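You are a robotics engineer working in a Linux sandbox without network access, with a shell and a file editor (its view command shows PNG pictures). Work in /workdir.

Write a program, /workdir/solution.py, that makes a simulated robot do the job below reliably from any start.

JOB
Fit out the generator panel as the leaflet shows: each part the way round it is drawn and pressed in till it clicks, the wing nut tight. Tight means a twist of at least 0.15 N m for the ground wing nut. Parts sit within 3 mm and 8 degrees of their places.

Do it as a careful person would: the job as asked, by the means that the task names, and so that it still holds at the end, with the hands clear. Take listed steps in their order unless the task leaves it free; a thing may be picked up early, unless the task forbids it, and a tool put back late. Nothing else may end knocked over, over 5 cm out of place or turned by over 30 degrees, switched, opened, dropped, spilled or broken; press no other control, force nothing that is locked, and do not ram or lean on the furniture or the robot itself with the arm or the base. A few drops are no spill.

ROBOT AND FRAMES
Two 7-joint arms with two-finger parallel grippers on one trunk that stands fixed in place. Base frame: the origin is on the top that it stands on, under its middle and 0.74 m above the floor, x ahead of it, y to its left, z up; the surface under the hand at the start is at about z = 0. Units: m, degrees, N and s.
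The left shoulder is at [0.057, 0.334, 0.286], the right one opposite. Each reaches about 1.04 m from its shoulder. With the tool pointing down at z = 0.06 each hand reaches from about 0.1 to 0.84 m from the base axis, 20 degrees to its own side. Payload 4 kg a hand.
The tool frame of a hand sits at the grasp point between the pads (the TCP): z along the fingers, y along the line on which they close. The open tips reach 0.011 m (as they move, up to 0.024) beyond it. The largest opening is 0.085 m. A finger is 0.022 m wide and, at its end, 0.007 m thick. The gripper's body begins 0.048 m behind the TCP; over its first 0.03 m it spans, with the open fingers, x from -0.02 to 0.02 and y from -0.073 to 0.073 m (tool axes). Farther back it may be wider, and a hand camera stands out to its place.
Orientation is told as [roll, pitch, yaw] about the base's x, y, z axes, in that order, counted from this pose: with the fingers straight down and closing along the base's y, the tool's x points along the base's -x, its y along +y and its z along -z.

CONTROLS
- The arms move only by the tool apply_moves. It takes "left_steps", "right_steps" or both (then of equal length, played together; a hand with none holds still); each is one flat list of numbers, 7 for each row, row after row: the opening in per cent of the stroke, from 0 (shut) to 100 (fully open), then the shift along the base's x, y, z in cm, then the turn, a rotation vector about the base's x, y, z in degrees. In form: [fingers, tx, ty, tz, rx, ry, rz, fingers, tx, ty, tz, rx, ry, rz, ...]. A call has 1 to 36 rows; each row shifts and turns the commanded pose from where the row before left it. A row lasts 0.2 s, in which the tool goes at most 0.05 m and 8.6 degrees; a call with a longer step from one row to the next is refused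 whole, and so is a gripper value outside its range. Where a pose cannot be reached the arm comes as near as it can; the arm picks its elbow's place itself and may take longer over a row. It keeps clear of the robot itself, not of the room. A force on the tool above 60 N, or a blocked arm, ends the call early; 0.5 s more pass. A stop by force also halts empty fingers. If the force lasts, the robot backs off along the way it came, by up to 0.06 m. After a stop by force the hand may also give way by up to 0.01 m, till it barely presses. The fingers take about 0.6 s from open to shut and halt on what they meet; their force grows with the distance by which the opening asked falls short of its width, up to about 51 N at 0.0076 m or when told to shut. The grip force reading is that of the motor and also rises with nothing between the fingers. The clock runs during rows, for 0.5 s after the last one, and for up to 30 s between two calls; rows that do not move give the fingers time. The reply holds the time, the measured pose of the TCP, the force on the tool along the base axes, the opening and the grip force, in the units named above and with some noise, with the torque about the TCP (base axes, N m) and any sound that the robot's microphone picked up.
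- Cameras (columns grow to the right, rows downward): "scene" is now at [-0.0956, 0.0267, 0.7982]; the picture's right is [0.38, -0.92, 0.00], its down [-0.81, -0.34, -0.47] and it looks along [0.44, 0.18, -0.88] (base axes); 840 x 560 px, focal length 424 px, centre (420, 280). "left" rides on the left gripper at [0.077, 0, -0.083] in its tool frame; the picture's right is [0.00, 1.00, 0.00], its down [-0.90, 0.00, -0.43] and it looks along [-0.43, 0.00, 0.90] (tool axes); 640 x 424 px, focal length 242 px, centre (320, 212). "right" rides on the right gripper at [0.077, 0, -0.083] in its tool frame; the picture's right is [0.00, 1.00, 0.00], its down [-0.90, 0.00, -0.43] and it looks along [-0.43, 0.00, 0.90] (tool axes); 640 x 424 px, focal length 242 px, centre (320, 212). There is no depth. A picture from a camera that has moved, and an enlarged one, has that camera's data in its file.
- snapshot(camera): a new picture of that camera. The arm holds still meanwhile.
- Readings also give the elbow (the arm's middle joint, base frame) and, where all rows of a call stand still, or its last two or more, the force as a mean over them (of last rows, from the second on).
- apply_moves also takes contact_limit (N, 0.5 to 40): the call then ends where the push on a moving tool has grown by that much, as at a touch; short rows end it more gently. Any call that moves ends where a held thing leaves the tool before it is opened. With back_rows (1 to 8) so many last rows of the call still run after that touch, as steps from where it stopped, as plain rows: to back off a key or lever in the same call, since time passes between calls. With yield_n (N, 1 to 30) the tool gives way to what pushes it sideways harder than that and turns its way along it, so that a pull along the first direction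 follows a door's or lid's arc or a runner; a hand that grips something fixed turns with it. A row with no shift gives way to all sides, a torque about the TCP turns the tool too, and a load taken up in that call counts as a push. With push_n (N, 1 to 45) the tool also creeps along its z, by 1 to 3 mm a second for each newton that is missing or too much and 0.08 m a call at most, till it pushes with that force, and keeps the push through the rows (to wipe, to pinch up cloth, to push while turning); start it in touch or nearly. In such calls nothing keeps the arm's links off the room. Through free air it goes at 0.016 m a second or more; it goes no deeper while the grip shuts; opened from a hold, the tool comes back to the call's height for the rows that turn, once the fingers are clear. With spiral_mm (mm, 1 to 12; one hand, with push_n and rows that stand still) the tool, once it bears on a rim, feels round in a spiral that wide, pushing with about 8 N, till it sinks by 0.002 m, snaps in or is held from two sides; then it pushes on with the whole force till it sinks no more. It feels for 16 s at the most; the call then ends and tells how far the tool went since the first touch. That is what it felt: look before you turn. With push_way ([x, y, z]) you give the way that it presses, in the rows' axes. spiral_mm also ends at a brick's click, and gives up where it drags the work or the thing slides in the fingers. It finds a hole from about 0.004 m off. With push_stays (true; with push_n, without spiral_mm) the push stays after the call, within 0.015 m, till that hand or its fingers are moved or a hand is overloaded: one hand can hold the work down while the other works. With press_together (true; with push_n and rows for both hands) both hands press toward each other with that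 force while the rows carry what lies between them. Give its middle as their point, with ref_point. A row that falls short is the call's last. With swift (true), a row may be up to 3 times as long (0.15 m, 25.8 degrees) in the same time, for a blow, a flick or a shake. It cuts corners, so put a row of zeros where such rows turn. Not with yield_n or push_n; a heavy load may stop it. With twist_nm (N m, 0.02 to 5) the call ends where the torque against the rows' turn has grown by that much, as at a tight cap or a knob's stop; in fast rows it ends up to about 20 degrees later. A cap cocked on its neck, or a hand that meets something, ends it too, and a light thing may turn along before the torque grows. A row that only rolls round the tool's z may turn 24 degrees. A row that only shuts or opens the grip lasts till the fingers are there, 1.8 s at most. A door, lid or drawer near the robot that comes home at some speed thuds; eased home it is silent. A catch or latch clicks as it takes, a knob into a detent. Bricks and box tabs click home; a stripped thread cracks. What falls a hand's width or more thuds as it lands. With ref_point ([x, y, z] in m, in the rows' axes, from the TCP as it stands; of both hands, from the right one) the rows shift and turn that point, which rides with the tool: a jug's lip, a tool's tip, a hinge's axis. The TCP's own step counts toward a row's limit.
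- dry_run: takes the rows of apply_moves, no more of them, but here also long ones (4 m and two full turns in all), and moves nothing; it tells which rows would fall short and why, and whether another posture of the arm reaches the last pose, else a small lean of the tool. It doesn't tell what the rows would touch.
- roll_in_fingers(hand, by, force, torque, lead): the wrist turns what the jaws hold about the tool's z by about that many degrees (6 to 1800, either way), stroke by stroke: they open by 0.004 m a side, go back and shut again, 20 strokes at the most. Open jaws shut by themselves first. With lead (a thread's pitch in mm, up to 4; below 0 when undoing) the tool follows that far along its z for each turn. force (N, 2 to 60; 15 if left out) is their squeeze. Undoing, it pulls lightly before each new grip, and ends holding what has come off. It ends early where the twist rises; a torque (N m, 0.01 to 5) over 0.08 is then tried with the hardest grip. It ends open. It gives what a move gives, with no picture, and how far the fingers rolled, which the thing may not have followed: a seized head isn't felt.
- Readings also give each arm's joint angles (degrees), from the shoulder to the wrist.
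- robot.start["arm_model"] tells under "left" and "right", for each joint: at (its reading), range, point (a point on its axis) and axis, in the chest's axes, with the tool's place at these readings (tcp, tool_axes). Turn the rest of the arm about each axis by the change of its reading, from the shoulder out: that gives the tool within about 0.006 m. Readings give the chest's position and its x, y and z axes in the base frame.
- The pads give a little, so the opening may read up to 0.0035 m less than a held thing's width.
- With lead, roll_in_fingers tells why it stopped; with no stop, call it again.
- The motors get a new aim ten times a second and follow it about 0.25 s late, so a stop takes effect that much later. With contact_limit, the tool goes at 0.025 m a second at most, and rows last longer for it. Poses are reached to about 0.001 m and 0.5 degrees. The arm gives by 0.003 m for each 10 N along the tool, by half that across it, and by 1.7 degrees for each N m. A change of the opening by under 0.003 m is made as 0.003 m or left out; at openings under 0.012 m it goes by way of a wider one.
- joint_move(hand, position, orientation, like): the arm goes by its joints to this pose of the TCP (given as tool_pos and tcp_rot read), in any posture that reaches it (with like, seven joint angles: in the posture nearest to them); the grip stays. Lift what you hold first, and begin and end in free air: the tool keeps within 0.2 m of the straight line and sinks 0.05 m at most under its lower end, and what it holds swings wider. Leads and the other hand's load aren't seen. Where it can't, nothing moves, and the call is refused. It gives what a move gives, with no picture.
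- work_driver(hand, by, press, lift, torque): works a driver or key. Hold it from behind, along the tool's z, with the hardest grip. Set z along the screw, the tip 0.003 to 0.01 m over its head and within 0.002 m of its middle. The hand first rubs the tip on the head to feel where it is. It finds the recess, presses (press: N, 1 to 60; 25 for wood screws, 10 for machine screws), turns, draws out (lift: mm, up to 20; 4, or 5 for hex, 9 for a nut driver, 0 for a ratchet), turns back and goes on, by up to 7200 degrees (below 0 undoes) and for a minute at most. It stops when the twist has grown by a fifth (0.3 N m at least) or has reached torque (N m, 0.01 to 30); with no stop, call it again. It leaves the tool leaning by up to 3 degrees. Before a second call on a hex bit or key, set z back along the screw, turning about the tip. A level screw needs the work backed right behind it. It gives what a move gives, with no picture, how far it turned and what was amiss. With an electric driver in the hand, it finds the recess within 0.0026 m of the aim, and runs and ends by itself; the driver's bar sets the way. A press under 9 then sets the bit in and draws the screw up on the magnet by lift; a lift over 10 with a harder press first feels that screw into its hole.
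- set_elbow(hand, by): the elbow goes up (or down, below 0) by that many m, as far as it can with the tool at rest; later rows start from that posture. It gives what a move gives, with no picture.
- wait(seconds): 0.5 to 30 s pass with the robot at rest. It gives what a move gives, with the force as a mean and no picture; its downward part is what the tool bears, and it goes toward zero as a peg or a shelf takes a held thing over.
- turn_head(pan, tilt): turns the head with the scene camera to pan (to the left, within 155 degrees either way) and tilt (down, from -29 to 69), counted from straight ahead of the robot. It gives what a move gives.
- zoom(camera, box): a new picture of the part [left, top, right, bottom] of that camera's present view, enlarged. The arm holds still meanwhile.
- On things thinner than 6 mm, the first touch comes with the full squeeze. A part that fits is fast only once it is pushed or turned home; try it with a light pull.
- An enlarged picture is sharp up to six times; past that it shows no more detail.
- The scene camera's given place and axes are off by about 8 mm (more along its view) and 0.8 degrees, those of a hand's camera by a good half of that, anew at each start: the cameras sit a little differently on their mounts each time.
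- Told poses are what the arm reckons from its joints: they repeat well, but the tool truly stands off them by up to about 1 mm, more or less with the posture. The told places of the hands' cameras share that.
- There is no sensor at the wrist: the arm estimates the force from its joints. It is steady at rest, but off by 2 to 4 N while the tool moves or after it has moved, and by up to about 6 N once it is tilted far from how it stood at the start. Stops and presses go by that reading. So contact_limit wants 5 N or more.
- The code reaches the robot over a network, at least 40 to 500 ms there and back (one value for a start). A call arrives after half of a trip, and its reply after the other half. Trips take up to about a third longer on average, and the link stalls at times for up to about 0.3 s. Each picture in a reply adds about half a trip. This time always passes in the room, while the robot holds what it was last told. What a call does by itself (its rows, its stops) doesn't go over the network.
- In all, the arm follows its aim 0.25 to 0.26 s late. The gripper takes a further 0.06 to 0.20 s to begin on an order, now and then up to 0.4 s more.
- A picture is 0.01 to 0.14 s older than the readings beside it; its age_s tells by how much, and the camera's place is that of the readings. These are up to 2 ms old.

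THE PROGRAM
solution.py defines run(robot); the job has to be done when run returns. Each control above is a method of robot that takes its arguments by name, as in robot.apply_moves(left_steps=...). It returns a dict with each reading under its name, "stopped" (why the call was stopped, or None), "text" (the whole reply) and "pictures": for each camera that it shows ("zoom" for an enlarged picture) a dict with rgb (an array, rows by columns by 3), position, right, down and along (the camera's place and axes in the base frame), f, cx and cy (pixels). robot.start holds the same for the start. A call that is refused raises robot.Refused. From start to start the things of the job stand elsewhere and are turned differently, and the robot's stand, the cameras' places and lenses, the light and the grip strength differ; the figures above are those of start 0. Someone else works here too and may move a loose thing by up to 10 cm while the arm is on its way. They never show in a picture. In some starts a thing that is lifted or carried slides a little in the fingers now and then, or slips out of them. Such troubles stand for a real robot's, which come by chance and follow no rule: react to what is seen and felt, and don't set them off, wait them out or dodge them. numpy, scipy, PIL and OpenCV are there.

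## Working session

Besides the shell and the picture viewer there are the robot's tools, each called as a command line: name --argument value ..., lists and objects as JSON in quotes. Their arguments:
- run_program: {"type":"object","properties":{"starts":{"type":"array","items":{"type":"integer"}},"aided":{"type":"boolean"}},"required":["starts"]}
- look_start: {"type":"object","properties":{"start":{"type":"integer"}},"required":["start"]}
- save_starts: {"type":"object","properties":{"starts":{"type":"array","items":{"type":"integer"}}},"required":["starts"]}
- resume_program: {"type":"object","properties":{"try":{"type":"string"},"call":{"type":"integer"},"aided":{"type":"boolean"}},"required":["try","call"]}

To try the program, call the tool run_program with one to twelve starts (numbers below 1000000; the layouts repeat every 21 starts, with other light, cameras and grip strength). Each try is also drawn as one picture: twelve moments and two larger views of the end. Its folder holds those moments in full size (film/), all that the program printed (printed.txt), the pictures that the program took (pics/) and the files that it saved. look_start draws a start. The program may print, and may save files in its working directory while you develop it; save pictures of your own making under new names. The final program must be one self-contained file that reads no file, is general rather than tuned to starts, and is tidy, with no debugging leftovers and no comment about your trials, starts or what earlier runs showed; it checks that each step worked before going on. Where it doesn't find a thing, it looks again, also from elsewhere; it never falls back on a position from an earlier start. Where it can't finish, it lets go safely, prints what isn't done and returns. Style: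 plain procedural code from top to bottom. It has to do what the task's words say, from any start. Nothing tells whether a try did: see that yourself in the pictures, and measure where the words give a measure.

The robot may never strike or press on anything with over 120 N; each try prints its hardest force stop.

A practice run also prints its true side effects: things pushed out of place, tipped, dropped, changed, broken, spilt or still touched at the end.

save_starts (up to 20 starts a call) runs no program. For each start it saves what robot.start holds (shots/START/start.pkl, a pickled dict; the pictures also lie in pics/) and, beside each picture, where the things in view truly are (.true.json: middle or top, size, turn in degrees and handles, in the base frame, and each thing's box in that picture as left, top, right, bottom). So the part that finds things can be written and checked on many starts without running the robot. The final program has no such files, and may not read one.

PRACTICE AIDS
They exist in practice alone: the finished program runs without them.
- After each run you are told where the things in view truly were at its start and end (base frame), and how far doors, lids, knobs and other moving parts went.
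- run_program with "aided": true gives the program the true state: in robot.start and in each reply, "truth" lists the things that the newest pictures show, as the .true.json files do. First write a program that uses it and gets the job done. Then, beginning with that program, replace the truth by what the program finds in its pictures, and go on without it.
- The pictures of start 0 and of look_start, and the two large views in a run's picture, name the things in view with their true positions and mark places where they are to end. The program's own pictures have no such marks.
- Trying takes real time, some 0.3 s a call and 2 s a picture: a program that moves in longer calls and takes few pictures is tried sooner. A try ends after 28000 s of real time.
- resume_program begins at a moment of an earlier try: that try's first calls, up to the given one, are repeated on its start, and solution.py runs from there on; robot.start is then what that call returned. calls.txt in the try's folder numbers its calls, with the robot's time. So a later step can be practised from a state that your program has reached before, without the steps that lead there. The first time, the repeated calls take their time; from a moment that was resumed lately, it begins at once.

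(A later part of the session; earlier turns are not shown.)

```bash
cd /workdir; cat dev/src/a_geometry.py dev/src/b_models.py
```

```text
"""Fit out the generator panel as its leaflet shows.

The panel, the leaflet and the parts are found by laying models of their shapes over the pictures.
Each part is picked up, stood upright on the table first where need be, measured in the fingers,
set into its place and pressed until it clicks; the wing nut is run down and tightened.

Poses are 4 x 4 matrices in the base frame, in metres.  The models are written in millimetres.
"""
import itertools

import cv2
import numpy as np
from scipy import ndimage
from scipy.optimize import least_squares
from scipy.sparse.csgraph import shortest_path
from scipy.spatial import ConvexHull
from scipy.spatial.transform import Rotation

# ---------------------------------------------------------------- geometry

MM = 0.001
X, Y, Z = np.eye(3)
inverse = np.linalg.inv


def length(v):
    return np.linalg.norm(v, axis=-1)


def unit(v):
    v = np.asarray(v, float)
    return v / np.maximum(length(v), 1e-12)[..., None]


def frame(rotation=np.eye(3), position=(0, 0, 0)):
    pose = np.eye(4)
    pose[:3, :3], pose[:3, 3] = rotation, position
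    return pose


def shift(*position):
    return frame(position=position)


def turn(axis, degrees):
    return frame(Rotation.from_rotvec(unit(axis) * np.radians(degrees)).as_matrix())


def carry(pose, points):
    """The points of a thing, as they lie when it has this pose."""
    return np.asarray(points) @ pose[:3, :3].T + pose[:3, 3]


def nudged(pose, step):
    """The pose after a shift (step[:3]) and a turn (step[3:], radians) along its own axes."""
    return pose @ frame(Rotation.from_rotvec(step[3:]).as_matrix(), step[:3])


def rotation_between(first, second):
    """The rotation vector, in degrees about the base's axes, that takes one pose to the other."""
    return Rotation.from_matrix(second[:3, :3] @ first[:3, :3].T).as_rotvec(degrees=True)


def lean_of(axis):
    """Degrees between an axis and straight up."""
    return np.degrees(np.arccos(np.clip(axis[..., 2], -1, 1)))


# ---------------------------------------------------------------- shapes

def oblong(width, depth, x=0, y=0):
    return np.array([[1, 1], [-1, 1], [-1, -1], [1, -1]]) * [width / 2, depth / 2] + [x, y]


def circle(diameter, x=0, y=0, corners=32):
    angles = (np.arange(corners) + 0.5) * 2 * np.pi / corners
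    return np.c_[np.cos(angles), np.sin(angles)] * diameter / 2 + [x, y]


def layer(outline, z):
    return np.c_[outline, np.broadcast_to(z, len(outline))]


def solid(colour, *layers):
    """A convex piece: its corners, its face planes, and its edges with the normals beside them."""
    corners = np.vstack(layers) * MM
    hull = ConvexHull(corners)
    edges = []
    for face, plane, beside in zip(hull.simplices, hull.equations, hull.neighbors):
        for k, other in enumerate(hull.equations[beside]):
            if plane[:3] @ other[:3] < 0.99999 and tuple(plane) < tuple(other):
                edges.append([*corners[np.delete(face, k)], plane[:3], other[:3], plane[:3] + other[:3]])
    return dict(colour=colour, corners=corners, edges=edges, planes=np.unique(hull.equations.round(6), axis=0))


def block(colour, width, depth, low, high, bevel):
    return solid(colour, *[layer(oblong(width - 2 * bevel, depth - 2 * bevel), z) for z in (low, high)],
                 *[layer(outline, z) for z in (low + bevel, high - bevel)
                   for outline in (oblong(width, depth - 2 * bevel), oblong(width - 2 * bevel, depth))])


def drum(colour, diameter, low, high, bevel, x=0, y=0):
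    return solid(colour, *[layer(circle(diameter - 2 * bevel, x, y), z) for z in (low, high)],
                 *[layer(circle(diameter, x, y), z) for z in (low + bevel, high - bevel)])


def mark(colour, outline, z):
    """Something flat that is printed on a top face, or the mouth of a bore."""
    corners = layer(outline, z + 0.1) * MM
    return dict(colour=colour, corners=corners, planes=None,
                edges=[[a, b, Z, -Z, np.cross(b - a, Z)] for a, b in zip(corners, np.roll(corners, -1, axis=0))])


def wrapping(corners):
    """A convex piece with few faces that encloses these points."""
    ways = [way for way in itertools.product((-1, 0, 1), repeat=3) if way[2]]
    ways = unit(np.vstack([ways, carry(turn(Z, 11.25), layer(circle(2, corners=16), 0))]))
    return dict(corners=corners, planes=np.c_[ways, -(corners @ ways.T).max(0)])


def placed(piece, pose=np.eye(4), margin=0.0):
    """A convex piece as it stands in the room, grown by the margin."""
    corners = carry(pose, piece["corners"])
    middle = (corners.min(0) + corners.max(0)) / 2
    return dict(planes=piece["planes"] @ inverse(pose) - [0, 0, 0, margin], middle=middle,
                radius=1.2 * length(corners - middle).max() + 2 * margin)


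def model(pieces, spacing=1.2 * MM):
    """Gather pieces, and set points along all their edges for the pictures to be searched at."""
    rows = []
    for index, piece in enumerate(pieces):
        darker = (piece["colour"] == "dark") - (piece["colour"] == "pale")
        for a, b, first, second, outward in piece["edges"]:
            count = max(1, int(length(b - a) / spacing))
            rows += [[*(a + (b - a) * (k + 0.5) / count), *unit(b - a), *first, *second, *unit(outward),
                      length(b - a) / count, darker, index] for k in range(count)]
    rows = np.array(rows)
    corners = np.vstack([piece["corners"] for piece in pieces])
    return dict(pieces=pieces, points=rows[:, 0:3], along=rows[:, 3:6], first=rows[:, 6:9], second=rows[:, 9:12],
                outward=rows[:, 12:15], span=rows[:, 15], darker=rows[:, 16], owner=rows[:, 17].astype(int),
                corners=corners, middle=(corners.min(0) + corners.max(0)) / 2, half=np.ptp(corners, axis=0) / 2)


# ---------------------------------------------------------------- the things of the job
# A part's origin is the middle of the face that it sits on once it is fitted, and its axes are then
# the panel's: x to the reader's right, y away from the reader, z up.

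def section(size, grown=0):
    return (circle if len(size) == 1 else oblong)(*(np.array(size) + grown))


def shank(size, depth):
    """The dark body that goes through the plate, with its lead-in."""
    lead = 2.2 if len(size) == 1 else 3
    return solid("dark", layer(section(size), 1), layer(section(size), lead - depth), layer(section(size, -3), -depth))


def near_rim(hole):
    """A hole's rim, to be looked for only on the side where the wall under it does not show."""
    piece = mark("dark", hole, -0.1)
    return dict(piece, edges=[[a, b, Z, -unit(outward) - 0.1 * Z, outward] for a, b, _, _, outward in piece["edges"]])


def curved_slot(bearing):
    angles = np.radians(bearing + np.linspace(-24.2, 24.2, 5))
    ways = np.c_[np.cos(angles), np.sin(angles)]
    return np.vstack([13.8 * ways, 10.85 * ways[::-1]])


def wing(side):
    profile = [(5.5, 2), (14, 5.7), (17, 13), (15, 17), (9, 17), (5.5, 9.3)]
    return solid("warm", *[np.array([[side * x, y, z] for x, z in profile]) for y in (-1.7, 1.7)])


def resting_poses(corners, alike):
    """The ways in which a part can lie still on a level top, upright first, each at height zero."""
    hull = ConvexHull(corners)
    centre = (corners.min(0) + corners.max(0)) / 2
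    bearings = range(0, 360 // alike, 90) if alike else [0]
    poses = []
    for down in [-Z, *[turn(Z, bearing)[:3, 0] for bearing in bearings], Z]:
        facing = hull.equations[:, :3] @ down
        met = -(hull.equations[:, :3] @ centre + hull.equations[:, 3]) / np.maximum(facing, 1e-6)
        rotation = Rotation.align_vectors([-Z], [hull.equations[met.argmin(), :3]])[0].as_matrix()
        poses.append(frame(rotation, -Z * (corners @ rotation[2]).min()))
    return poses


def kind(pieces, body, alike, knob=(0, 0)):
    """A kind of part.  Its first piece is the flange, by which it is held.

    body is the size of what goes through the plate, alike how often it looks the same in a full turn
    (0: always), knob the size of a control on it that the fingers must not press."""
    shape = model(pieces)
    flange = pieces[0]["corners"]
    return dict(shape, body=body, alike=alike, knob=np.array(knob) * MM, rests=resting_poses(shape["corners"], alike),
                hull=wrapping(shape["corners"]), width=np.ptp(flange, axis=0)[:2], height=flange[:, 2].max(),
                depth=-shape["corners"][:, 2].min())


def pilot_light(colour):
    return kind([drum(colour, 22, 0, 13, 1), shank([16], 12)], [16], 0)


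KINDS = {
    "ground collar": kind([drum("warm", 17.5, 0, 9, 0.6), mark("any", circle(8.6), 9)], [], 0),
    "ground wing nut": kind([drum("warm", 17, 0, 9, 1), wing(1), wing(-1), mark("any", circle(6.7), 9)], [], 2),
    "hour meter": kind([block("any", 50, 28, 0, 11.2, 1.3), shank([44, 22], 20),
                        mark("pale", oblong(41.7, 12, 0, 3.35), 11.3), mark("warm", oblong(41.7, 4.6, 0, -7.5), 11.3)],
                       [44, 22], 1),
    "volt meter": kind([block("dark", 48, 48, 0, 11.2, 1.25), shank([42, 42], 23.8),
                        mark("pale", oblong(40.2, 29.6, 0, 5.25), 11.2)], [42, 42], 1),
    "engine switch": kind([block("dark", 28, 34, 0, 9, 1.25), shank([22, 28], 18),
                           solid("warm", layer(oblong(18, 24), 9), layer(oblong(18, 24), [17, 17, 11, 11]))],
                          [22, 28], 1, knob=(18, 24)),
    "green pilot light": pilot_light("green"),
    "orange pilot light": pilot_light("warm"),
    "square outlet": kind([block("pale", 40, 40, 0, 11.2, 1.25), shank([34, 34], 21.7),
                           mark("dark", oblong(2.7, 10.4, -6.4, 4.3), 11.2), mark("dark", oblong(2.7, 8.5, 6.4, 4.3), 11.2),
                           mark("dark", circle(7.6, 0, -7.85), 11.2)], [34, 34], 1),
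    "reset breaker": kind([block("dark", 22, 34, 0, 11, 1.3), shank([16, 28], 18), drum("pale", 11, 9, 17, 1.2)],
                          [16, 28], 2, knob=(11, 11)),
    "round outlet": kind([drum("blue", 50, 0, 12.3, 1.2), shank([44], 24.9), mark("pale", circle(40.8), 12.3),
                          *[mark("dark", curved_slot(bearing), 12.3) for bearing in (90, 210, 330)]], [44], 3),
    "accessory port": kind([drum("any", 31, 0, 11, 0.5), shank([25], 22), mark("any", circle(21.4), 10.9)], [25], 0),
    "dust cap": kind([drum("dark", 27, 0, 10, 0.8), shank([18], 8)], [], 0),
}

NUT = "ground wing nut"

# The leaflet's steps in their order: the part, and its seat from the middle of the plate's top (mm).
STEPS = [
    ("ground collar", (153.8, 36, 3)),
    ("ground wing nut", (153.8, 36, 12)),
    ("hour meter", (-20, 36, 0)),
    ("volt meter", (-95, 36, 0)),
    ("engine switch", (-160, 36, 0)),
    ("green pilot light", (42, 36, 0)),
    ("orange pilot light", (89, 36, 0)),
    ("square outlet", (-155, -36, 0)),
    ("square outlet", (-90, -36, 0)),
    ("reset breaker", (-35, -36, 0)),
    ("reset breaker", (89, -36, 0)),
    ("round outlet", (27, -36, 0)),
    ("accessory port", (148, -36, 0)),
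    ("dust cap", (148, -36, 11)),
]
PLATE_HEIGHT, STUD_HEIGHT, THREAD_PITCH = 42 * MM, 23 * MM, 1.25 * MM

HOLES = [section(KINDS[name]["body"], 0.8) + seat[:2] for name, seat in STEPS if KINDS[name]["body"]]
PLATE = model([mark("any", oblong(380, 160), -0.1), *[mark("dark", hole, -0.1) for hole in HOLES]], 2.5 * MM)
RIMS = model([near_rim(hole) for hole in HOLES])
FIXTURE = [solid("any", *[layer(oblong(400, 170), z) for z in (-42, -4)], layer(oblong(380, 160), 0)),
           solid("any", *[layer(oblong(430, 170), z) for z in (-42, -35)]),
           solid("any", *[layer(oblong(420, 94), z) for z in (-42, -28)]),
           drum("any", 7, 0, 23, 1, *STEPS[0][1][:2])]

# The leaflet is a card that stands like a tent; its origin is the middle of its foot.
LEAFLET = solid("pale", *[np.array([[x, 0, 0], [x, 146, 263], [x, 195, 0]]) for x in (-210, 210)])
LEAFLET_CORNERS = np.array([[210, 0, 0], [210, 146, 263], [-210, 146, 263], [-210, 0, 0]]) * MM
LEAFLET_FACE = model([dict(colour="pale", corners=LEAFLET_CORNERS, planes=None,
                           edges=[[a, b, -Y, Y, (a + b) / 2 - LEAFLET_CORNERS.mean(0)]
                                  for a, b in zip(LEAFLET_CORNERS, np.roll(LEAFLET_CORNERS, -1, axis=0))])], 5 * MM)
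```

```bash
cd /workdir; cat dev/src/c_fit.py dev/src/d_room.py
```

```text
# ---------------------------------------------------------------- laying a model over a picture

def project(view, points):
    local = (np.asarray(points) - view["pose"][:3, 3]) @ view["pose"][:3, :3]
    return local[..., :2] / np.maximum(local[..., 2:], 1e-3) * view["f"] + view["centre"]


def point_under(view, pixels, height):
    """Where the rays through pixels come down to this height."""
    slopes = (np.asarray(pixels) - view["centre"]) / view["f"]
    rays = slopes @ view["pose"][:3, :2].T + view["pose"][:3, 2]
    return view["pose"][:3, 3] + rays * (height - view["pose"][2, 3]) / np.minimum(rays[..., 2:], -1e-3)


def in_picture(view, points, border=0):
    pixels = project(view, points)
    return ((pixels > border) & (pixels < np.array(view["image"].shape[1::-1]) - border)).all(-1)


def pixel_size(view, point):
    return np.maximum((point - view["pose"][:3, 3]) @ view["pose"][:3, 2], 0.02) / view["f"]


def sample(image, pixels):
    """The image's values at an array (rows x columns x 2) of places."""
    return cv2.remap(image, (pixels - 0.5).astype(np.float32), None, cv2.INTER_LINEAR, borderMode=cv2.BORDER_REPLICATE)


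def hidden_by(planes, eye, points):
    """Which points a convex piece hides from the eye."""
    outside = points @ planes[:, :3].T + planes[:, 3] + 0.05 * MM
    rate = unit(eye - points) @ planes[:, :3].T
    crossing = -outside / np.where(np.abs(rate) < 1e-9, 1e-9, rate)
    enter = np.where(rate <= -1e-9, crossing, 0).max(1)
    leave = np.minimum(np.where(rate > -1e-9, crossing, np.inf).min(1), length(eye - points))
    return leave > np.maximum(enter, 0)


def screened(screens, eye, points):
    """Which points any of these placed pieces hides from the eye."""
    hidden = np.zeros(len(points), bool)
    ways = unit(points - eye)
    for screen in screens:
        near = length(np.cross(ways, screen["middle"] - eye)) < screen["radius"]
        hidden[near] |= hidden_by(screen["planes"], eye, points[near])
    return hidden


def outline_points(shape, pose, view, screens=()):
    """Indices of the model's edge points that show as an outline or a marking in this view."""
    eye = carry(inverse(pose), view["pose"][:3, 3])
    sight = eye - shape["points"]
    chosen = np.flatnonzero(((sight * shape["first"]).sum(1) > 0) != ((sight * shape["second"]).sum(1) > 0))
    for index, piece in enumerate(shape["pieces"]):
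        if piece["planes"] is not None:
            chosen = chosen[(shape["owner"][chosen] == index) | ~hidden_by(piece["planes"], eye, shape["points"][chosen])]
    points = carry(pose, shape["points"][chosen])
    return chosen[in_picture(view, points, 4) & ~screened(screens, view["pose"][:3, 3], points)]


def seen_spans(shape, pose, view, chosen):
    """The length of outline that each of these points stands for, as foreshortened in the view."""
    sight = unit(carry(inverse(pose), view["pose"][:3, 3]) - shape["points"][chosen])
    return shape["span"][chosen] * length(np.cross(sight, shape["along"][chosen]))


def edge_profiles(shape, pose, view, chosen, reach):
    """Search the picture across each outline point, from reach pixels inside to as far outside.

    Returns the points' pixels, the outward directions, how clear an edge (0 to 1) lies at each
    step, and where exactly it lies."""
    points = carry(pose, shape["points"][chosen])
    pixels = project(view, points)
    along, outward = (unit(project(view, points + 0.1 * MM * shape[way][chosen] @ pose[:3, :3].T) - pixels)
                      for way in ("along", "outward"))
    across = along[:, ::-1] * [1, -1]
    across *= np.where((across * outward).sum(1) < 0, -1, 1)[:, None]
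    steps = np.arange(-reach - 2, reach + 3)
    line = pixels[:, None] + steps[:, None] * across[:, None]
    profile = sum(sample(view["image"], line + side * along[:, None]) for side in (-2, -1, 0, 1, 2)) / 5
    change = profile[:, 2:] - profile[:, :-2]
    slope = length(change)
    before, peak, after = slope[:, :-2], slope[:, 1:-1], slope[:, 2:]
    contrast = peak / np.sqrt(profile[:, 2:-2].mean(2) + 20)
    clear = np.where((peak >= before) & (peak > after), contrast ** 2 / (contrast ** 2 + 1), 0)
    clear *= 0.8 + 0.2 * np.minimum(contrast / 6, 1)
    clear[shape["darker"][chosen, None] * change[:, 1:-1].sum(2) < 0] *= 0.2
    exactly = steps[2:-2] + np.clip(0.5 * (before - after) / np.minimum(before - 2 * peak + after, -1e-3), -0.5, 0.5)
    return pixels, across, clear, exactly


def find_edges(shape, pose, view, chosen, slack):
    """The picture's edge next to each outline point: its place, its normal and how clear and near it is."""
    pixels, across, clear, exactly = edge_profiles(shape, pose, view, chosen, int(3 * slack))
    worth = clear * np.exp(-0.5 * (exactly / slack) ** 2)
    best = np.arange(len(chosen)), worth.argmax(1)
    return pixels + exactly[best][:, None] * across, across, worth[best]


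def outline_slopes(view, pivot, step, points, across):
    """How far each outline point moves outward in the picture for each of the six ways to nudge the pivot."""
    moved = [project(view, carry(nudged(pivot, step + one), points)) for one in [np.zeros(6), *1e-6 * np.eye(6)]]
    return ((moved[1:] - moved[0]) * across).sum(2).T * 1e6


def likeliest_step(clear, slopes, weights, centre, freedom, slack):
    """Try many steps at once and breed from the best: the step that lays most outline on clear edges."""
    random = np.random.default_rng(0)
    reach = clear.shape[1] // 2
    steps = np.vstack([np.zeros(6), centre + random.normal(size=(1500, 6)) * freedom])
    for width in np.geomspace(max(reach / 8, slack), slack, 5):
        taps = np.arange(-int(2 * width), int(2 * width) + 1)
        near = ndimage.grey_dilation(clear, structure=-0.25 * (taps[None] / width) ** 2)
        near[:, [0, -1]] = 0
        columns = np.clip(steps @ slopes.T + reach + 0.5, 0, 2 * reach).astype(int)
        worth = near[np.arange(len(near)), columns] @ weights - 0.01 * (((steps - centre) / freedom) ** 2).sum(1)
        best = steps[np.argsort(-worth)[:40]]
        spread = inverse(slopes.T @ (slopes * weights[:, None]) / (0.6 * width) ** 2 + np.diag(4 / freedom ** 2))
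        steps = np.vstack([best, np.repeat(best, 20, axis=0) + random.normal(size=(800, 6)) @ np.linalg.cholesky(spread).T])
    return best[0]


def fit(shape, pose, view, freedom, axes=np.eye(3), screens=()):
    """Move a model until its outline lies on the picture's edges.

    freedom tells how far off the pose may be along (mm) and about (degrees) the given axes.
    Returns the pose and the share of the outline that was met."""
    pivot = frame(axes, carry(pose, shape["middle"]))
    relative = inverse(pivot) @ pose
    freedom = np.maximum(freedom, 1e-3) * np.repeat([MM, np.radians(1)], 3)
    slack = max(1.0, 0.25 * MM / pixel_size(view, pivot[:3, 3]))
    step, met = np.zeros(6), 0.0
    for stage in range(7):
        chosen = outline_points(shape, pose, view, screens)
        if len(chosen) < 8:
            return pose, 0.0
        if stage < 2:
            chosen = chosen[::1 + len(chosen) // 250]
        found, across, worth = find_edges(shape, pose, view, chosen, slack)
        points = carry(relative, shape["points"][chosen])
        slopes = outline_slopes(view, pivot, step, points, across)
        weights = seen_spans(shape, pose, view, chosen)
        weights /= weights.sum()
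        met = worth @ weights
        if stage < 2:
            reach = int(np.clip(2.5 * np.percentile(length(slopes * freedom), 80), 3 * slack, 80))
            clear = edge_profiles(shape, pose, view, chosen, reach)[2]
            step = step + likeliest_step(clear, slopes, weights, -step, freedom, slack)
        elif stage < 6:
            miss = ((project(view, carry(pose, shape["points"][chosen])) - found) * across).sum(1)
            weights *= 60 * worth / slack ** 2
            step = step + np.linalg.solve(slopes.T @ (slopes * weights[:, None]) + np.diag(1 / freedom ** 2),
                                          -slopes.T @ (weights * miss) - step / freedom ** 2)
        pose = nudged(pivot, step) @ relative
    return pose, met


# ---------------------------------------------------------------- finding the panel, the wall and the leaflet

def view_of(picture, correction):
    axes = Rotation.from_matrix(np.c_[picture["right"], picture["down"], picture["along"]]).as_matrix()
    told = frame(axes, picture["position"])
    return dict(told=told, pose=nudged(told, correction), f=picture["f"], centre=np.array([picture["cx"], picture["cy"]]),
                image=cv2.GaussianBlur(np.asarray(picture["rgb"], np.float32), (0, 0), 0.7))


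def level_grid(middle, reach, step, height):
    x, y = np.meshgrid(*[np.arange(-reach, reach, step) + at for at in middle[:2]])
    return np.stack([x, y, np.full_like(x, height)], -1)


def yellowness(colours):
    return np.clip((colours[..., 1] - colours[..., 2]) / (colours.sum(-1) + 20) * 4, 0, 1)


def find_panel(view):
    """The pose of the middle of the plate's top, and the share of its outline that the view bears out."""
    step = 5 * MM
    grid = level_grid([0.2, 0], 1.0, step, PLATE_HEIGHT)
    yellow = yellowness(sample(view["image"], project(view, grid))) * in_picture(view, grid)
    matches = []
    for yaw in range(0, 180, 4):
        local = np.abs(carry(turn(Z, -yaw), level_grid([0, 0], 52 * step, step, 0)))[..., :2] / MM
        plate, beside = (local < [190, 80]).all(-1), (local < [250, 125]).all(-1) & (local > [215, 90]).any(-1)
        match = cv2.filter2D(yellow.astype(np.float32), -1, np.float32(plate / plate.sum() - beside / beside.sum()))
        matches.append((match.max(), yaw, grid.reshape(-1, 3)[match.argmax()]))
    _, yaw, middle = max(matches, key=lambda match: match[0])
    fits = [fit(PLATE, shift(*middle) @ turn(Z, yaw + half) @ shift(along * MM, 0, 0), view, [10, 8, 6, 1, 1, 2])
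            for half in (0, 180) for along in (-30, 0, 30)]
    pose, met = max(fits, key=lambda found: found[1])
    return levelled(pose, PLATE_HEIGHT), met


def levelled(pose, height):
    return shift(*pose[:2, 3], height) @ turn(Z, np.degrees(np.arctan2(pose[1, 0], pose[0, 0])))


def find_leaflet(view, panel):
    """The pose of the middle of the leaflet's foot, and the share of its outline that the view bears out."""
    white = np.log(view["image"].min(2) + 10)
    points, outward = LEAFLET_FACE["points"][::4], LEAFLET_FACE["outward"][::4]
    places = level_grid([0, 0.35], 0.4, 8 * MM, 0)[20:70].reshape(-1, 1, 3)
    matches = []
    for yaw in range(-24, 25, 3):
        inside, outside = (carry(levelled(panel, 0), places + carry(turn(Z, yaw), points + side * outward))
                           for side in (-7 * MM, 10 * MM))
        paler = sample(white, project(view, inside)) - sample(white, project(view, outside))
        match = (np.clip(paler, -0.2, 0.4) * in_picture(view, outside)).mean(1)
        matches.append((match.max(), levelled(panel, 0) @ shift(*places[match.argmax(), 0]) @ turn(Z, yaw)))
    fits = [fit(LEAFLET_FACE, pose, view, [8, 8, 4, 0.5, 0.5, 2]) for _, pose in sorted(matches, key=lambda m: -m[0])[:3]]
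    pose, met = max(fits, key=lambda found: found[1])
    return levelled(pose, 0), met


def find_wall(view, panel, leaflet):
    """How far behind the panel's middle the grey table meets the wooden wall, or None if that doesn't show."""
    grid = level_grid([0, 0.5], 0.8, 5 * MM, 0)[100:]
    points = carry(levelled(panel, 0), grid)
    hidden = screened([placed(LEAFLET, leaflet, 15 * MM)], view["pose"][:3, 3], points.reshape(-1, 3))
    seen = in_picture(view, points) & ~hidden.reshape(grid.shape[:2])
    wooden = yellowness(sample(view["image"], project(view, points))) > 0.35
    rise = ndimage.uniform_filter1d(((wooden[6:] * 1.0 - wooden[:-6]) * (seen[6:] & seen[:-6])).sum(1), 5)
    rows = np.flatnonzero((rise > max(15, 0.4 * rise.max())) & (rise == ndimage.maximum_filter1d(rise, 11)))
    return grid[rows[0] + 3, 0, 1] if len(rows) else None


def adjust_cameras(sightings, panel):
    """The panel's pose and each camera's error on its mount, from where the plate's rims showed in several views.

    In each view the camera may also stand a little off, as an arm does from its readings."""
    cameras = ("scene", *HANDS)
    doubt = np.array([[6, 6, 12, 10, 10, 10], [3, 3, 5, 6, 6, 6], [3, 3, 5, 6, 6, 6]]) * MM

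    def unpack(values):
        return panel @ shift(*values[:2], 0) @ turn(Z, np.degrees(values[2])), dict(zip(cameras, values[3:21].reshape(3, 6)))

    def misses(values):
        pose, errors = unpack(values)
        rows = [values[3:21] / doubt.ravel(), values[21:] / (0.4 * MM)]
        for (camera, told, points, rays), offset in zip(sightings, values[21:].reshape(-1, 3)):
            expected = unit(carry(inverse(shift(*offset) @ nudged(told, errors[camera])) @ pose, points))
            rows += [(expected - rays).ravel() / 0.001]
        return np.concatenate(rows)
    return unpack(least_squares(misses, np.zeros(21 + 3 * len(sightings)), x_scale=MM, loss="soft_l1", f_scale=2).x)
```

```bash
cd /workdir; cat dev/src/e_arms.py dev/src/f_plan.py
```

```text
# ---------------------------------------------------------------- the arms and the room that they need

HANDS = ("left", "right")
POINTING_DOWN = np.diag([-1.0, 1, -1])
UPPER_ARM, FOREARM, WRIST_TO_TOOL = 0.4208, 0.3144, 0.3095
JOINT_SIGNS = {"left": np.array([-1, 1, 1, 1, 1, 1, 1]), "right": np.array([1, 1, -1, 1, -1, 1, -1])}
SWIVELS = np.radians(np.arange(-70, 71, 10))
WIDEST = 85 * MM
CAMERA_MOUNT = frame(Rotation.from_matrix(np.c_[Y, [-0.9026, 0, -0.4305], [-0.4305, 0, 0.9026]]).as_matrix(),
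                     [0.077, 0, -0.083])
MAST = [drum("any", 94, 0, 80, 1), solid("any", *[layer(oblong(200, 56, -22), z) for z in (75, 110)]),
        solid("any", layer(circle(36, corners=8), 100), layer(circle(90, -140, corners=8), 720)),
        solid("any", *[layer(circle(240, -150, corners=8), z) for z in (700, 900)])]


def arm_of(start, hand):
    """One arm's joint axes in the base frame, as they stand at the start's readings."""
    told = start["arm_model"][hand]
    chest = np.array(start["chest position"])
    points = np.array(told["point"]) + chest
    return dict(at=np.array(told["at"]), limits=np.array(told["range"]), points=points, axes=unit(told["axis"]),
                shoulder=np.array([*points[0, :2], points[1, 2]]), signs=JOINT_SIGNS[hand],
                tool=frame(Rotation.from_matrix(np.transpose(told["tool_axes"])).as_matrix(), told["tcp"] + chest))


def forward(arm, joints):
    """The tool's poses for rows of joint angles, with the places and axes of the joints."""
    pose = np.tile(np.eye(4), (len(joints), 1, 1))
    places, axes = [], []
    for point, axis, angles in zip(arm["points"], arm["axes"], np.radians(joints - arm["at"]).T):
        places.append(pose[:, :3, :3] @ point + pose[:, :3, 3])
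        axes.append(pose[:, :3, :3] @ axis)
        link = np.tile(np.eye(4), (len(joints), 1, 1))
        link[:, :3, :3] = Rotation.from_rotvec(angles[:, None] * axis).as_matrix()
        link[:, :3, 3] = point - link[:, :3, :3] @ point
        pose = pose @ link
    return pose @ arm["tool"], np.stack(places, 1), np.stack(axes, 1)


def ball_joint(rotations):
    return np.stack([np.arctan2(rotations[..., 1, 2], rotations[..., 0, 2]), np.arccos(np.clip(rotations[..., 2, 2], -1, 1)),
                     np.arctan2(rotations[..., 2, 1], -rotations[..., 2, 0])], -1)


def postures(arm, tools):
    """For each tool pose, joint angles for every swivel of the elbow and either bend of the wrist.

    The arm is taken to have a ball joint at its shoulder and its wrist.  Returns the angles, the
    elbows' places and how many degrees each posture has to spare (below zero where it can't be had)."""
    wrists = tools[:, None, :3, 3] - WRIST_TO_TOOL * tools[:, None, :3, 2]
    span = length(wrists - arm["shoulder"])[..., None]
    line = (wrists - arm["shoulder"]) / span
    along = np.minimum((UPPER_ARM ** 2 - FOREARM ** 2 + span ** 2) / (2 * span), UPPER_ARM - 1e-4)
    up = unit(Z - line * line[..., 2:])
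    aside = np.cos(SWIVELS)[:, None] * up + np.sin(SWIVELS)[:, None] * np.cross(line, up)
    elbows = arm["shoulder"] + along * line + np.sqrt(UPPER_ARM ** 2 - along ** 2) * aside
    upper, lower = unit(elbows - arm["shoulder"]), unit(wrists - elbows)
    hinge = unit(np.cross(upper, lower))
    upper_axes, lower_axes = (np.stack([np.cross(hinge, link), hinge, link], -1) for link in (upper, lower))
    bend = np.arccos(np.clip((upper * lower).sum(-1, keepdims=True), -1, 1))
    wrist = ball_joint(lower_axes.swapaxes(-1, -2) @ tools[:, None, :3, :3] * [-1, -1, 1])
    joints = np.concatenate([np.concatenate([ball_joint(upper_axes), bend, way], -1)
                             for way in (wrist, wrist * [1, -1, 1] + [np.pi, 0, np.pi])], 1)
    joints = (np.degrees(joints) * arm["signs"] + 180) % 360 - 180
    spare = np.minimum(joints - arm["limits"][:, 0], arm["limits"][:, 1] - joints) - [8, 0, 8, 0, 8, 0, 8]
    spare = np.minimum(spare.min(-1), np.minimum(joints[..., 3] - 16, np.abs(joints[..., 5]) - 6))
    return joints, np.tile(elbows, (1, 2, 1)), np.where(span[..., 0] < UPPER_ARM + FOREARM, spare, -1)


def exact_joints(arm, tool, joints):
    """The joint angles nearest to the given ones that put the real arm's tool at this pose."""
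    for _ in range(4):
        (reached,), (places,), (axes,) = forward(arm, joints[None])
        slopes = np.hstack([np.cross(axes, reached[:3, 3] - places), axes]).T
        miss = np.r_[tool[:3, 3] - reached[:3, 3], np.radians(rotation_between(reached, tool))]
        joints = joints + np.degrees(slopes.T @ np.linalg.solve(slopes @ slopes.T + 1e-5 * np.eye(6), miss))
    return joints


def tip_reach(gap):
    """How far the fingertips stand beyond the tool's origin at this opening."""
    return np.interp(gap, [0, 0.0206, 0.0427, 0.064, 0.085], [0.024, 0.0243, 0.0222, 0.0183, 0.0111])


def hand_balls(gap):
    """Balls (x, y, z, radius) in the tool's frame that make up the hand; the pads are marked by their corners."""
    inner, tip = gap / 2 / MM, tip_reach(gap) / MM
    knuckle = np.array([57 + inner / 6, -63 - inner / 2])
    ankle = np.array([inner + 24, tip - 52])
    balls = [[0, y, -68, 23] for y in (-20, 20)] + [[0, 0, z, 44] for z in (-105, -135, -170, -205, -240, -275)]
    balls += [[83, 0, -98, 22], [62, 0, -154, 22], [-42, 0, -100, 24], [0, 0, -310, 58]]
    for side in (1, -1):
        balls += [[x * 11, side * (inner + out), tip - back, 0] for x in (-1, 0, 1) for out, back in ((0, 0), (7, 0), (7, 14))]
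        balls += [[x * 8, side * (inner + 14), tip - back, 0] for x in (-1, 1) for back in (7, 18, 30)]
        balls += [[x * 7, side * y, z, 12] for x in (-1, 1)
                  for y, z in ((inner + 11, tip - 43), ankle, (ankle + knuckle) / 2, knuckle)]
        balls += [[62, side * 28, -154, 22]]
    return np.array(balls) * MM


def link_balls(shoulder, elbows, wrists):
    """Balls along the upper arm and the forearm."""
    shares = np.linspace(0.25, 1, 6)[:, None]
    elbows, wrists = elbows[..., None, :], wrists[..., None, :]
    middles = np.concatenate([shoulder + shares * (elbows - shoulder), elbows + (shares - 0.1) * (wrists - elbows)], -2)
    return np.concatenate([middles, np.full_like(middles[..., :1], 0.062)], -1)


def carry_balls(tools, balls):
    middles = balls[:, :3] @ tools[:, :3, :3].swapaxes(1, 2) + tools[:, None, :3, 3]
    return np.concatenate([middles, np.broadcast_to(balls[:, 3:], (*middles.shape[:2], 1))], -1)


def limb(first, last, radius):
    """A placed piece round the line between two points."""
    pose = frame(Rotation.align_vectors([last - first], [Z])[0].as_matrix(), first)
    return placed(wrapping(np.outer([0, length(last - first)], Z)), pose, radius)


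def column(arm, margin):
    return limb(arm["shoulder"] * [1, 1, 0], arm["shoulder"], 48 * MM + margin)


def arm_pieces(arm, joints, margin):
    """Placed pieces round an arm's links and the body of its hand."""
    (tool,), (places,), _ = forward(arm, np.array([joints]))
    return [limb(arm["shoulder"], places[3], 56 * MM + margin), limb(places[3], places[5], 52 * MM + margin),
            limb(places[5], carry(tool, [0, 0, -0.11]), 48 * MM + margin)]


def hand_piece(tool, margin):
    return placed(wrapping(np.array([[x * side, y, z] for side in (-0.65, 1) for x, z in ((20, 25), (105, -100), (85, -175))
                                     for y in (-75, 75)]) * MM), tool, margin)


def furniture(cell, margin):
    """What stands on the table besides the parts and the arms."""
    return [placed(LEAFLET, cell["leaflet"], 4 * margin), *[placed(piece, cell["panel"], margin) for piece in FIXTURE],
            *[placed(piece, margin=3 * margin) for piece in MAST]]


def part_pieces(cell, margin, without=None):
    return [placed(KINDS[part["name"]]["hull"], part["pose"], margin) for part in cell["parts"]
            if part is not without and part["state"] != "held"]


def barriers_for(cell, hand, without=None, headroom=0.0):
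    """All that an arm has to keep off while the other one is parked; its own column comes first.

    The table's back corners count as taken: other things are kept there."""
    other, table, wall = other_hand(hand), levelled(cell["panel"], 0), cell["wall"] / MM
    room = [(oblong(4000, 4000), -200, headroom / MM), (oblong(4000, 1000, 0, wall + 500), 0, 2000),
            *[(oblong(600, 240, x, wall - 120), 0, 215) for x in (-810, 810)]]
    parked = cell["parked"].get(other, joints_of(cell, other))
    return [column(cell["arms"][hand], 3 * MM), column(cell["arms"][other], 3 * MM),
            *[placed(solid("any", layer(outline, low), layer(outline, high)), table) for outline, low, high in room],
            *arm_pieces(cell["arms"][other], parked, 15 * MM),
            hand_piece(forward(cell["arms"][other], np.array([parked]))[0][0], 15 * MM),
            *furniture(cell, cell["doubt"]), *part_pieces(cell, 1 * MM, without)]


def gaps_to(barriers, balls):
    """The least gap between each barrier and each row of balls; 4 cm stands for anything more."""
    flat = balls.reshape(-1, 4)
    gaps = np.full((len(barriers), len(flat)), 0.04, np.float32)
    middles, radii = np.float32(flat[:, :3]), np.float32(flat[:, 3])
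    squares = (middles ** 2).sum(1)
    for gap, barrier in zip(gaps, barriers):
        middle, planes = np.float32(barrier["middle"]), np.float32(barrier["planes"])
        near = squares - 2 * middles @ middle + middle @ middle < (barrier["radius"] + radii + 0.04) ** 2
        gap[near] = np.minimum((planes[:, :3] @ middles[near].T + planes[:, 3:]).max(0) - radii[near], 0.04)
    return gaps.reshape(len(barriers), *balls.shape[:-1]).min(-1)


def way_costs(cell, hand, way, balls, barriers):
    """How awkward it is to take the tool along each of several ways, and the best joints to begin each with.

    way is a list of stations, each an array with one tool pose for each way.  The cost is infinite
    where the arm can't follow or where something would be touched."""
    arm = cell["arms"][hand]
    costs, starts = np.full(len(way[0]), np.inf), np.zeros((len(way[0]), 7))
    joints, elbows, spare = (np.array(values) for values in zip(*[postures(arm, tools) for tools in way]))
    spare = np.where(np.abs(np.diff(joints, axis=0)).max((0, 3), initial=0) < 55, spare.min(0), -1)
    left = np.flatnonzero(spare.max(1) > 0)
    if len(left):
        gaps = np.min([gaps_to(barriers, carry_balls(tools[left], balls)) for tools in way], axis=0)
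        costs[left] = np.where(gaps.min(0) > 0, 1.5 * np.exp(-np.maximum(gaps, 0) / (6 * MM)).sum(0), np.inf)
    which, posture = np.nonzero((spare > 0) & np.isfinite(costs)[:, None])
    if len(which):
        wrists = way[-1][which, :3, 3] - WRIST_TO_TOOL * way[-1][which, :3, 2]
        gaps = gaps_to(barriers[1:], link_balls(arm["shoulder"], elbows[-1, which, posture], wrists)).min(0)
        each = np.full(spare.shape, np.inf)
        each[which, posture] = np.where(gaps > 0, 3 * np.exp(-spare[which, posture] / 10) + 1 - gaps / 0.04, np.inf)
        each += np.tile(SWIVELS ** 2, 2) + (joints[0, ..., 6] / 150) ** 2 + np.abs(joints[0, ..., 4]) / 120
        costs, starts = costs + each.min(1), joints[0, np.arange(len(each)), each.argmin(1)]
    else:
        costs[:] = np.inf
    return costs, starts


def from_above(tools, rise):
    """The stations of a straight way down to these tool poses."""
    return [shift(0, 0, share * rise) @ tools for share in (1, 0.6, 0.3, 0)]


def arm_gaps(arm, joints, balls, barriers):
    """The least gap between each barrier and the hand or the links, for rows of joint angles."""
    tools, places, _ = forward(arm, joints)
    return np.minimum(gaps_to(barriers, carry_balls(tools, balls)),
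                      gaps_to([barriers[1], *barriers[1:]], link_balls(arm["shoulder"], places[:, 3], places[:, 5])))


def swing_is_clear(arm, first, last, balls, barriers):
    """Whether the arm can go by its joints between two postures, with more room the farther it is from both."""
    joints = np.linspace(first, last, int(np.abs(last - first).max() / 2.5) + 3)
    track = forward(arm, joints)[0][:, :3, 3]
    if length(track - np.linspace(track[0], track[-1], len(track))).max() > 0.16 \
            or track[:, 2].min() < track[[0, -1], 2].min() - 0.035:
        return False
    gaps = arm_gaps(arm, joints, balls, barriers)
    needed = np.minimum(*[gaps[:, [end]] - 4 * MM + 0.1 * length(track - track[end]) for end in (0, -1)])
    return (gaps > np.minimum(needed, 0.02)).all()


def folded(arm, bearings):
    """Postures with the hand drawn up high, close to the shoulder."""
    return np.array([[bearing, 0, 0, 80, 0, 100, 0] for bearing in bearings], float) * arm["signs"]


def find_route(cell, hand, goal, balls, barriers, seed):
    """Postures by which the arm gets to the goal's joints, or None: the shortest way through a random road map."""
    arm, start = cell["arms"][hand], joints_of(cell, hand)
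    random = np.random.default_rng(seed)
    shares = np.clip(random.uniform(-0.2, 1.2, (300, 1)), 0, 1)
    stops = start + shares * (goal - start) + random.uniform(0, 1, (300, 1)) * random.normal(
        [0, -20, 0, 0, 0, 0, 0], [30, 15, 15, 20, 15, 20, 25], (300, 7))
    stops = np.vstack([folded(arm, range(-160, 161, 40)), stops])
    stops = np.clip(stops, arm["limits"][:, 0] + [6, 6, 6, 15, 6, 6, 6], arm["limits"][:, 1] - 6)
    free = (arm_gaps(arm, stops, balls, barriers).min(0) > 0.025) & (np.abs(stops[:, 5]) > 8)
    stops = np.vstack([start, goal, stops[free][:70]])
    effort = length((stops[:, None] - stops) * [1, 1, 1, 1, 0.6, 0.6, 0.4]) + 30
    checked = set()
    for _ in range(400):
        before = shortest_path(effort, method="D", indices=0, return_predecessors=True)[1]
        route = [1]
        while route[0] > 0:
            route.insert(0, before[route[0]])
        if route[0] < 0:
            break
        for leg in zip(route, route[1:]):
            if leg not in checked and not swing_is_clear(arm, *stops[list(leg)], balls, barriers):
                effort[leg] = effort[leg[::-1]] = np.inf
                break
            checked.add(leg)
        else:
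            return stops[route[1:]]
    return None


# ---------------------------------------------------------------- moving

def ask(cell, control, **arguments):
    """Call one of the robot's controls and keep its readings and what it heard."""
    reply = getattr(cell["robot"], control)(**arguments)
    cell["readings"].update(reply)
    cell["heard"] += str(reply.get("heard") or "")
    return reply


def other_hand(hand):
    return HANDS[hand == HANDS[0]]


def joints_of(cell, hand):
    return np.array(cell["readings"][f"{hand}_joint angles"])


def gap_of(cell, hand):
    return cell["readings"][f"{hand}_finger_gap"]


def tool_of(cell, hand):
    rotation = Rotation.from_euler("xyz", cell["readings"][f"{hand}_tcp_rot"], degrees=True)
    return frame(rotation.as_matrix() @ POINTING_DOWN, cell["readings"][f"{hand}_tool_pos"])


def play(cell, hand, rows, **options):
    """Run rows of shifts (m) and turns (degrees) with the hand's opening as last set."""
    opening = np.clip(100 * cell["openings"][hand] / WIDEST, 0, 100)
    steps = [float(value) for row in rows for value in (opening, *np.multiply(row, [100, 100, 100, 1, 1, 1]))]
    return ask(cell, "apply_moves", **{f"{hand}_steps": steps}, **options)


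def still(count):
    return np.zeros((count, 6))


def set_fingers(cell, hand, gap):
    cell["openings"][hand] = gap
    play(cell, hand, still(1))


def glide(cell, hand, target, pace=20 * MM, **options):
    """Take the tool straight to a pose, at so much a row.  Tells whether nothing stopped it."""
    tool = tool_of(cell, hand)
    way = np.r_[target[:3, 3] - tool[:3, 3], rotation_between(tool, target)]
    count = int(np.clip(np.ceil(max(length(way[:3]) / pace, length(way[3:]) / 5)), 1, 36))
    return not play(cell, hand, [way / count] * count, **options)["stopped"]


def lift(cell, hand, height):
    return glide(cell, hand, shift(0, 0, height) @ tool_of(cell, hand))


def loaded_hand(cell, hand):
    """The balls of the hand as it is now, with what it holds."""
    balls = hand_balls(gap_of(cell, hand))
    for part in cell["parts"]:
        if part["state"] == "held" and part["hand"] == hand:
            shape = KINDS[part["name"]]
            corners = shape["middle"] + shape["half"] * np.array(list(itertools.product((-1, 0, 1), repeat=3)))
            balls = np.vstack([balls, np.c_[carry(part["in_hand"], corners), np.zeros(27)]])
    return balls


def swing(cell, hand, goal):
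    """Take the arm by its joints, well above the table, to the goal.  Tells whether it got there."""
    barriers = barriers_for(cell, hand, headroom=45 * MM)
    for seed in range(4):
        route = find_route(cell, hand, goal, loaded_hand(cell, hand), barriers, seed)
        if route is None:
            continue
        try:
            for joints, tool in zip(route, forward(cell["arms"][hand], route)[0]):
                angles = Rotation.from_matrix(tool[:3, :3] @ POINTING_DOWN).as_euler("xyz", degrees=True)
                if ask(cell, "joint_move", hand=hand, position=tool[:3, 3].tolist(), orientation=angles.tolist(),
                       like=joints.tolist())["stopped"]:
                    return False
            return True
        except cell["robot"].Refused:
            continue
    return False


def park(cell, hand):
    """Fold an arm up, away from the work, unless it is so already."""
    if hand in cell["parked"]:
        if np.abs(joints_of(cell, hand) - cell["parked"][hand]).max() < 15 or swing(cell, hand, cell["parked"][hand]):
            return True
    arm = cell["arms"][hand]
    joints = folded(arm, range(-160, 161, 10))
    tools = forward(arm, joints)[0]
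    apart = np.minimum(length(tools[:, :2, 3] - cell["panel"][:2, 3]), 0.62) + np.minimum(
        length(tools[:, :2, 3] - cell["arms"][other_hand(hand)]["shoulder"][:2]), 0.8)
    room = arm_gaps(arm, joints, hand_balls(WIDEST), barriers_for(cell, hand)).min(0)
    worth = apart - np.abs(joints[:, 0] - joints_of(cell, hand)[0]) / 1500 + 30 * room
    for choice in joints[np.argsort(-worth)[:12:3]]:
        if swing(cell, hand, choice):
            cell["parked"][hand] = choice
            return True
    return False


def travel(cell, hand, tool, joints):
    """Park the other arm, then take this one's tool to a pose in about the given posture."""
    return park(cell, other_hand(hand)) and swing(cell, hand, exact_joints(cell["arms"][hand], tool, joints))
```

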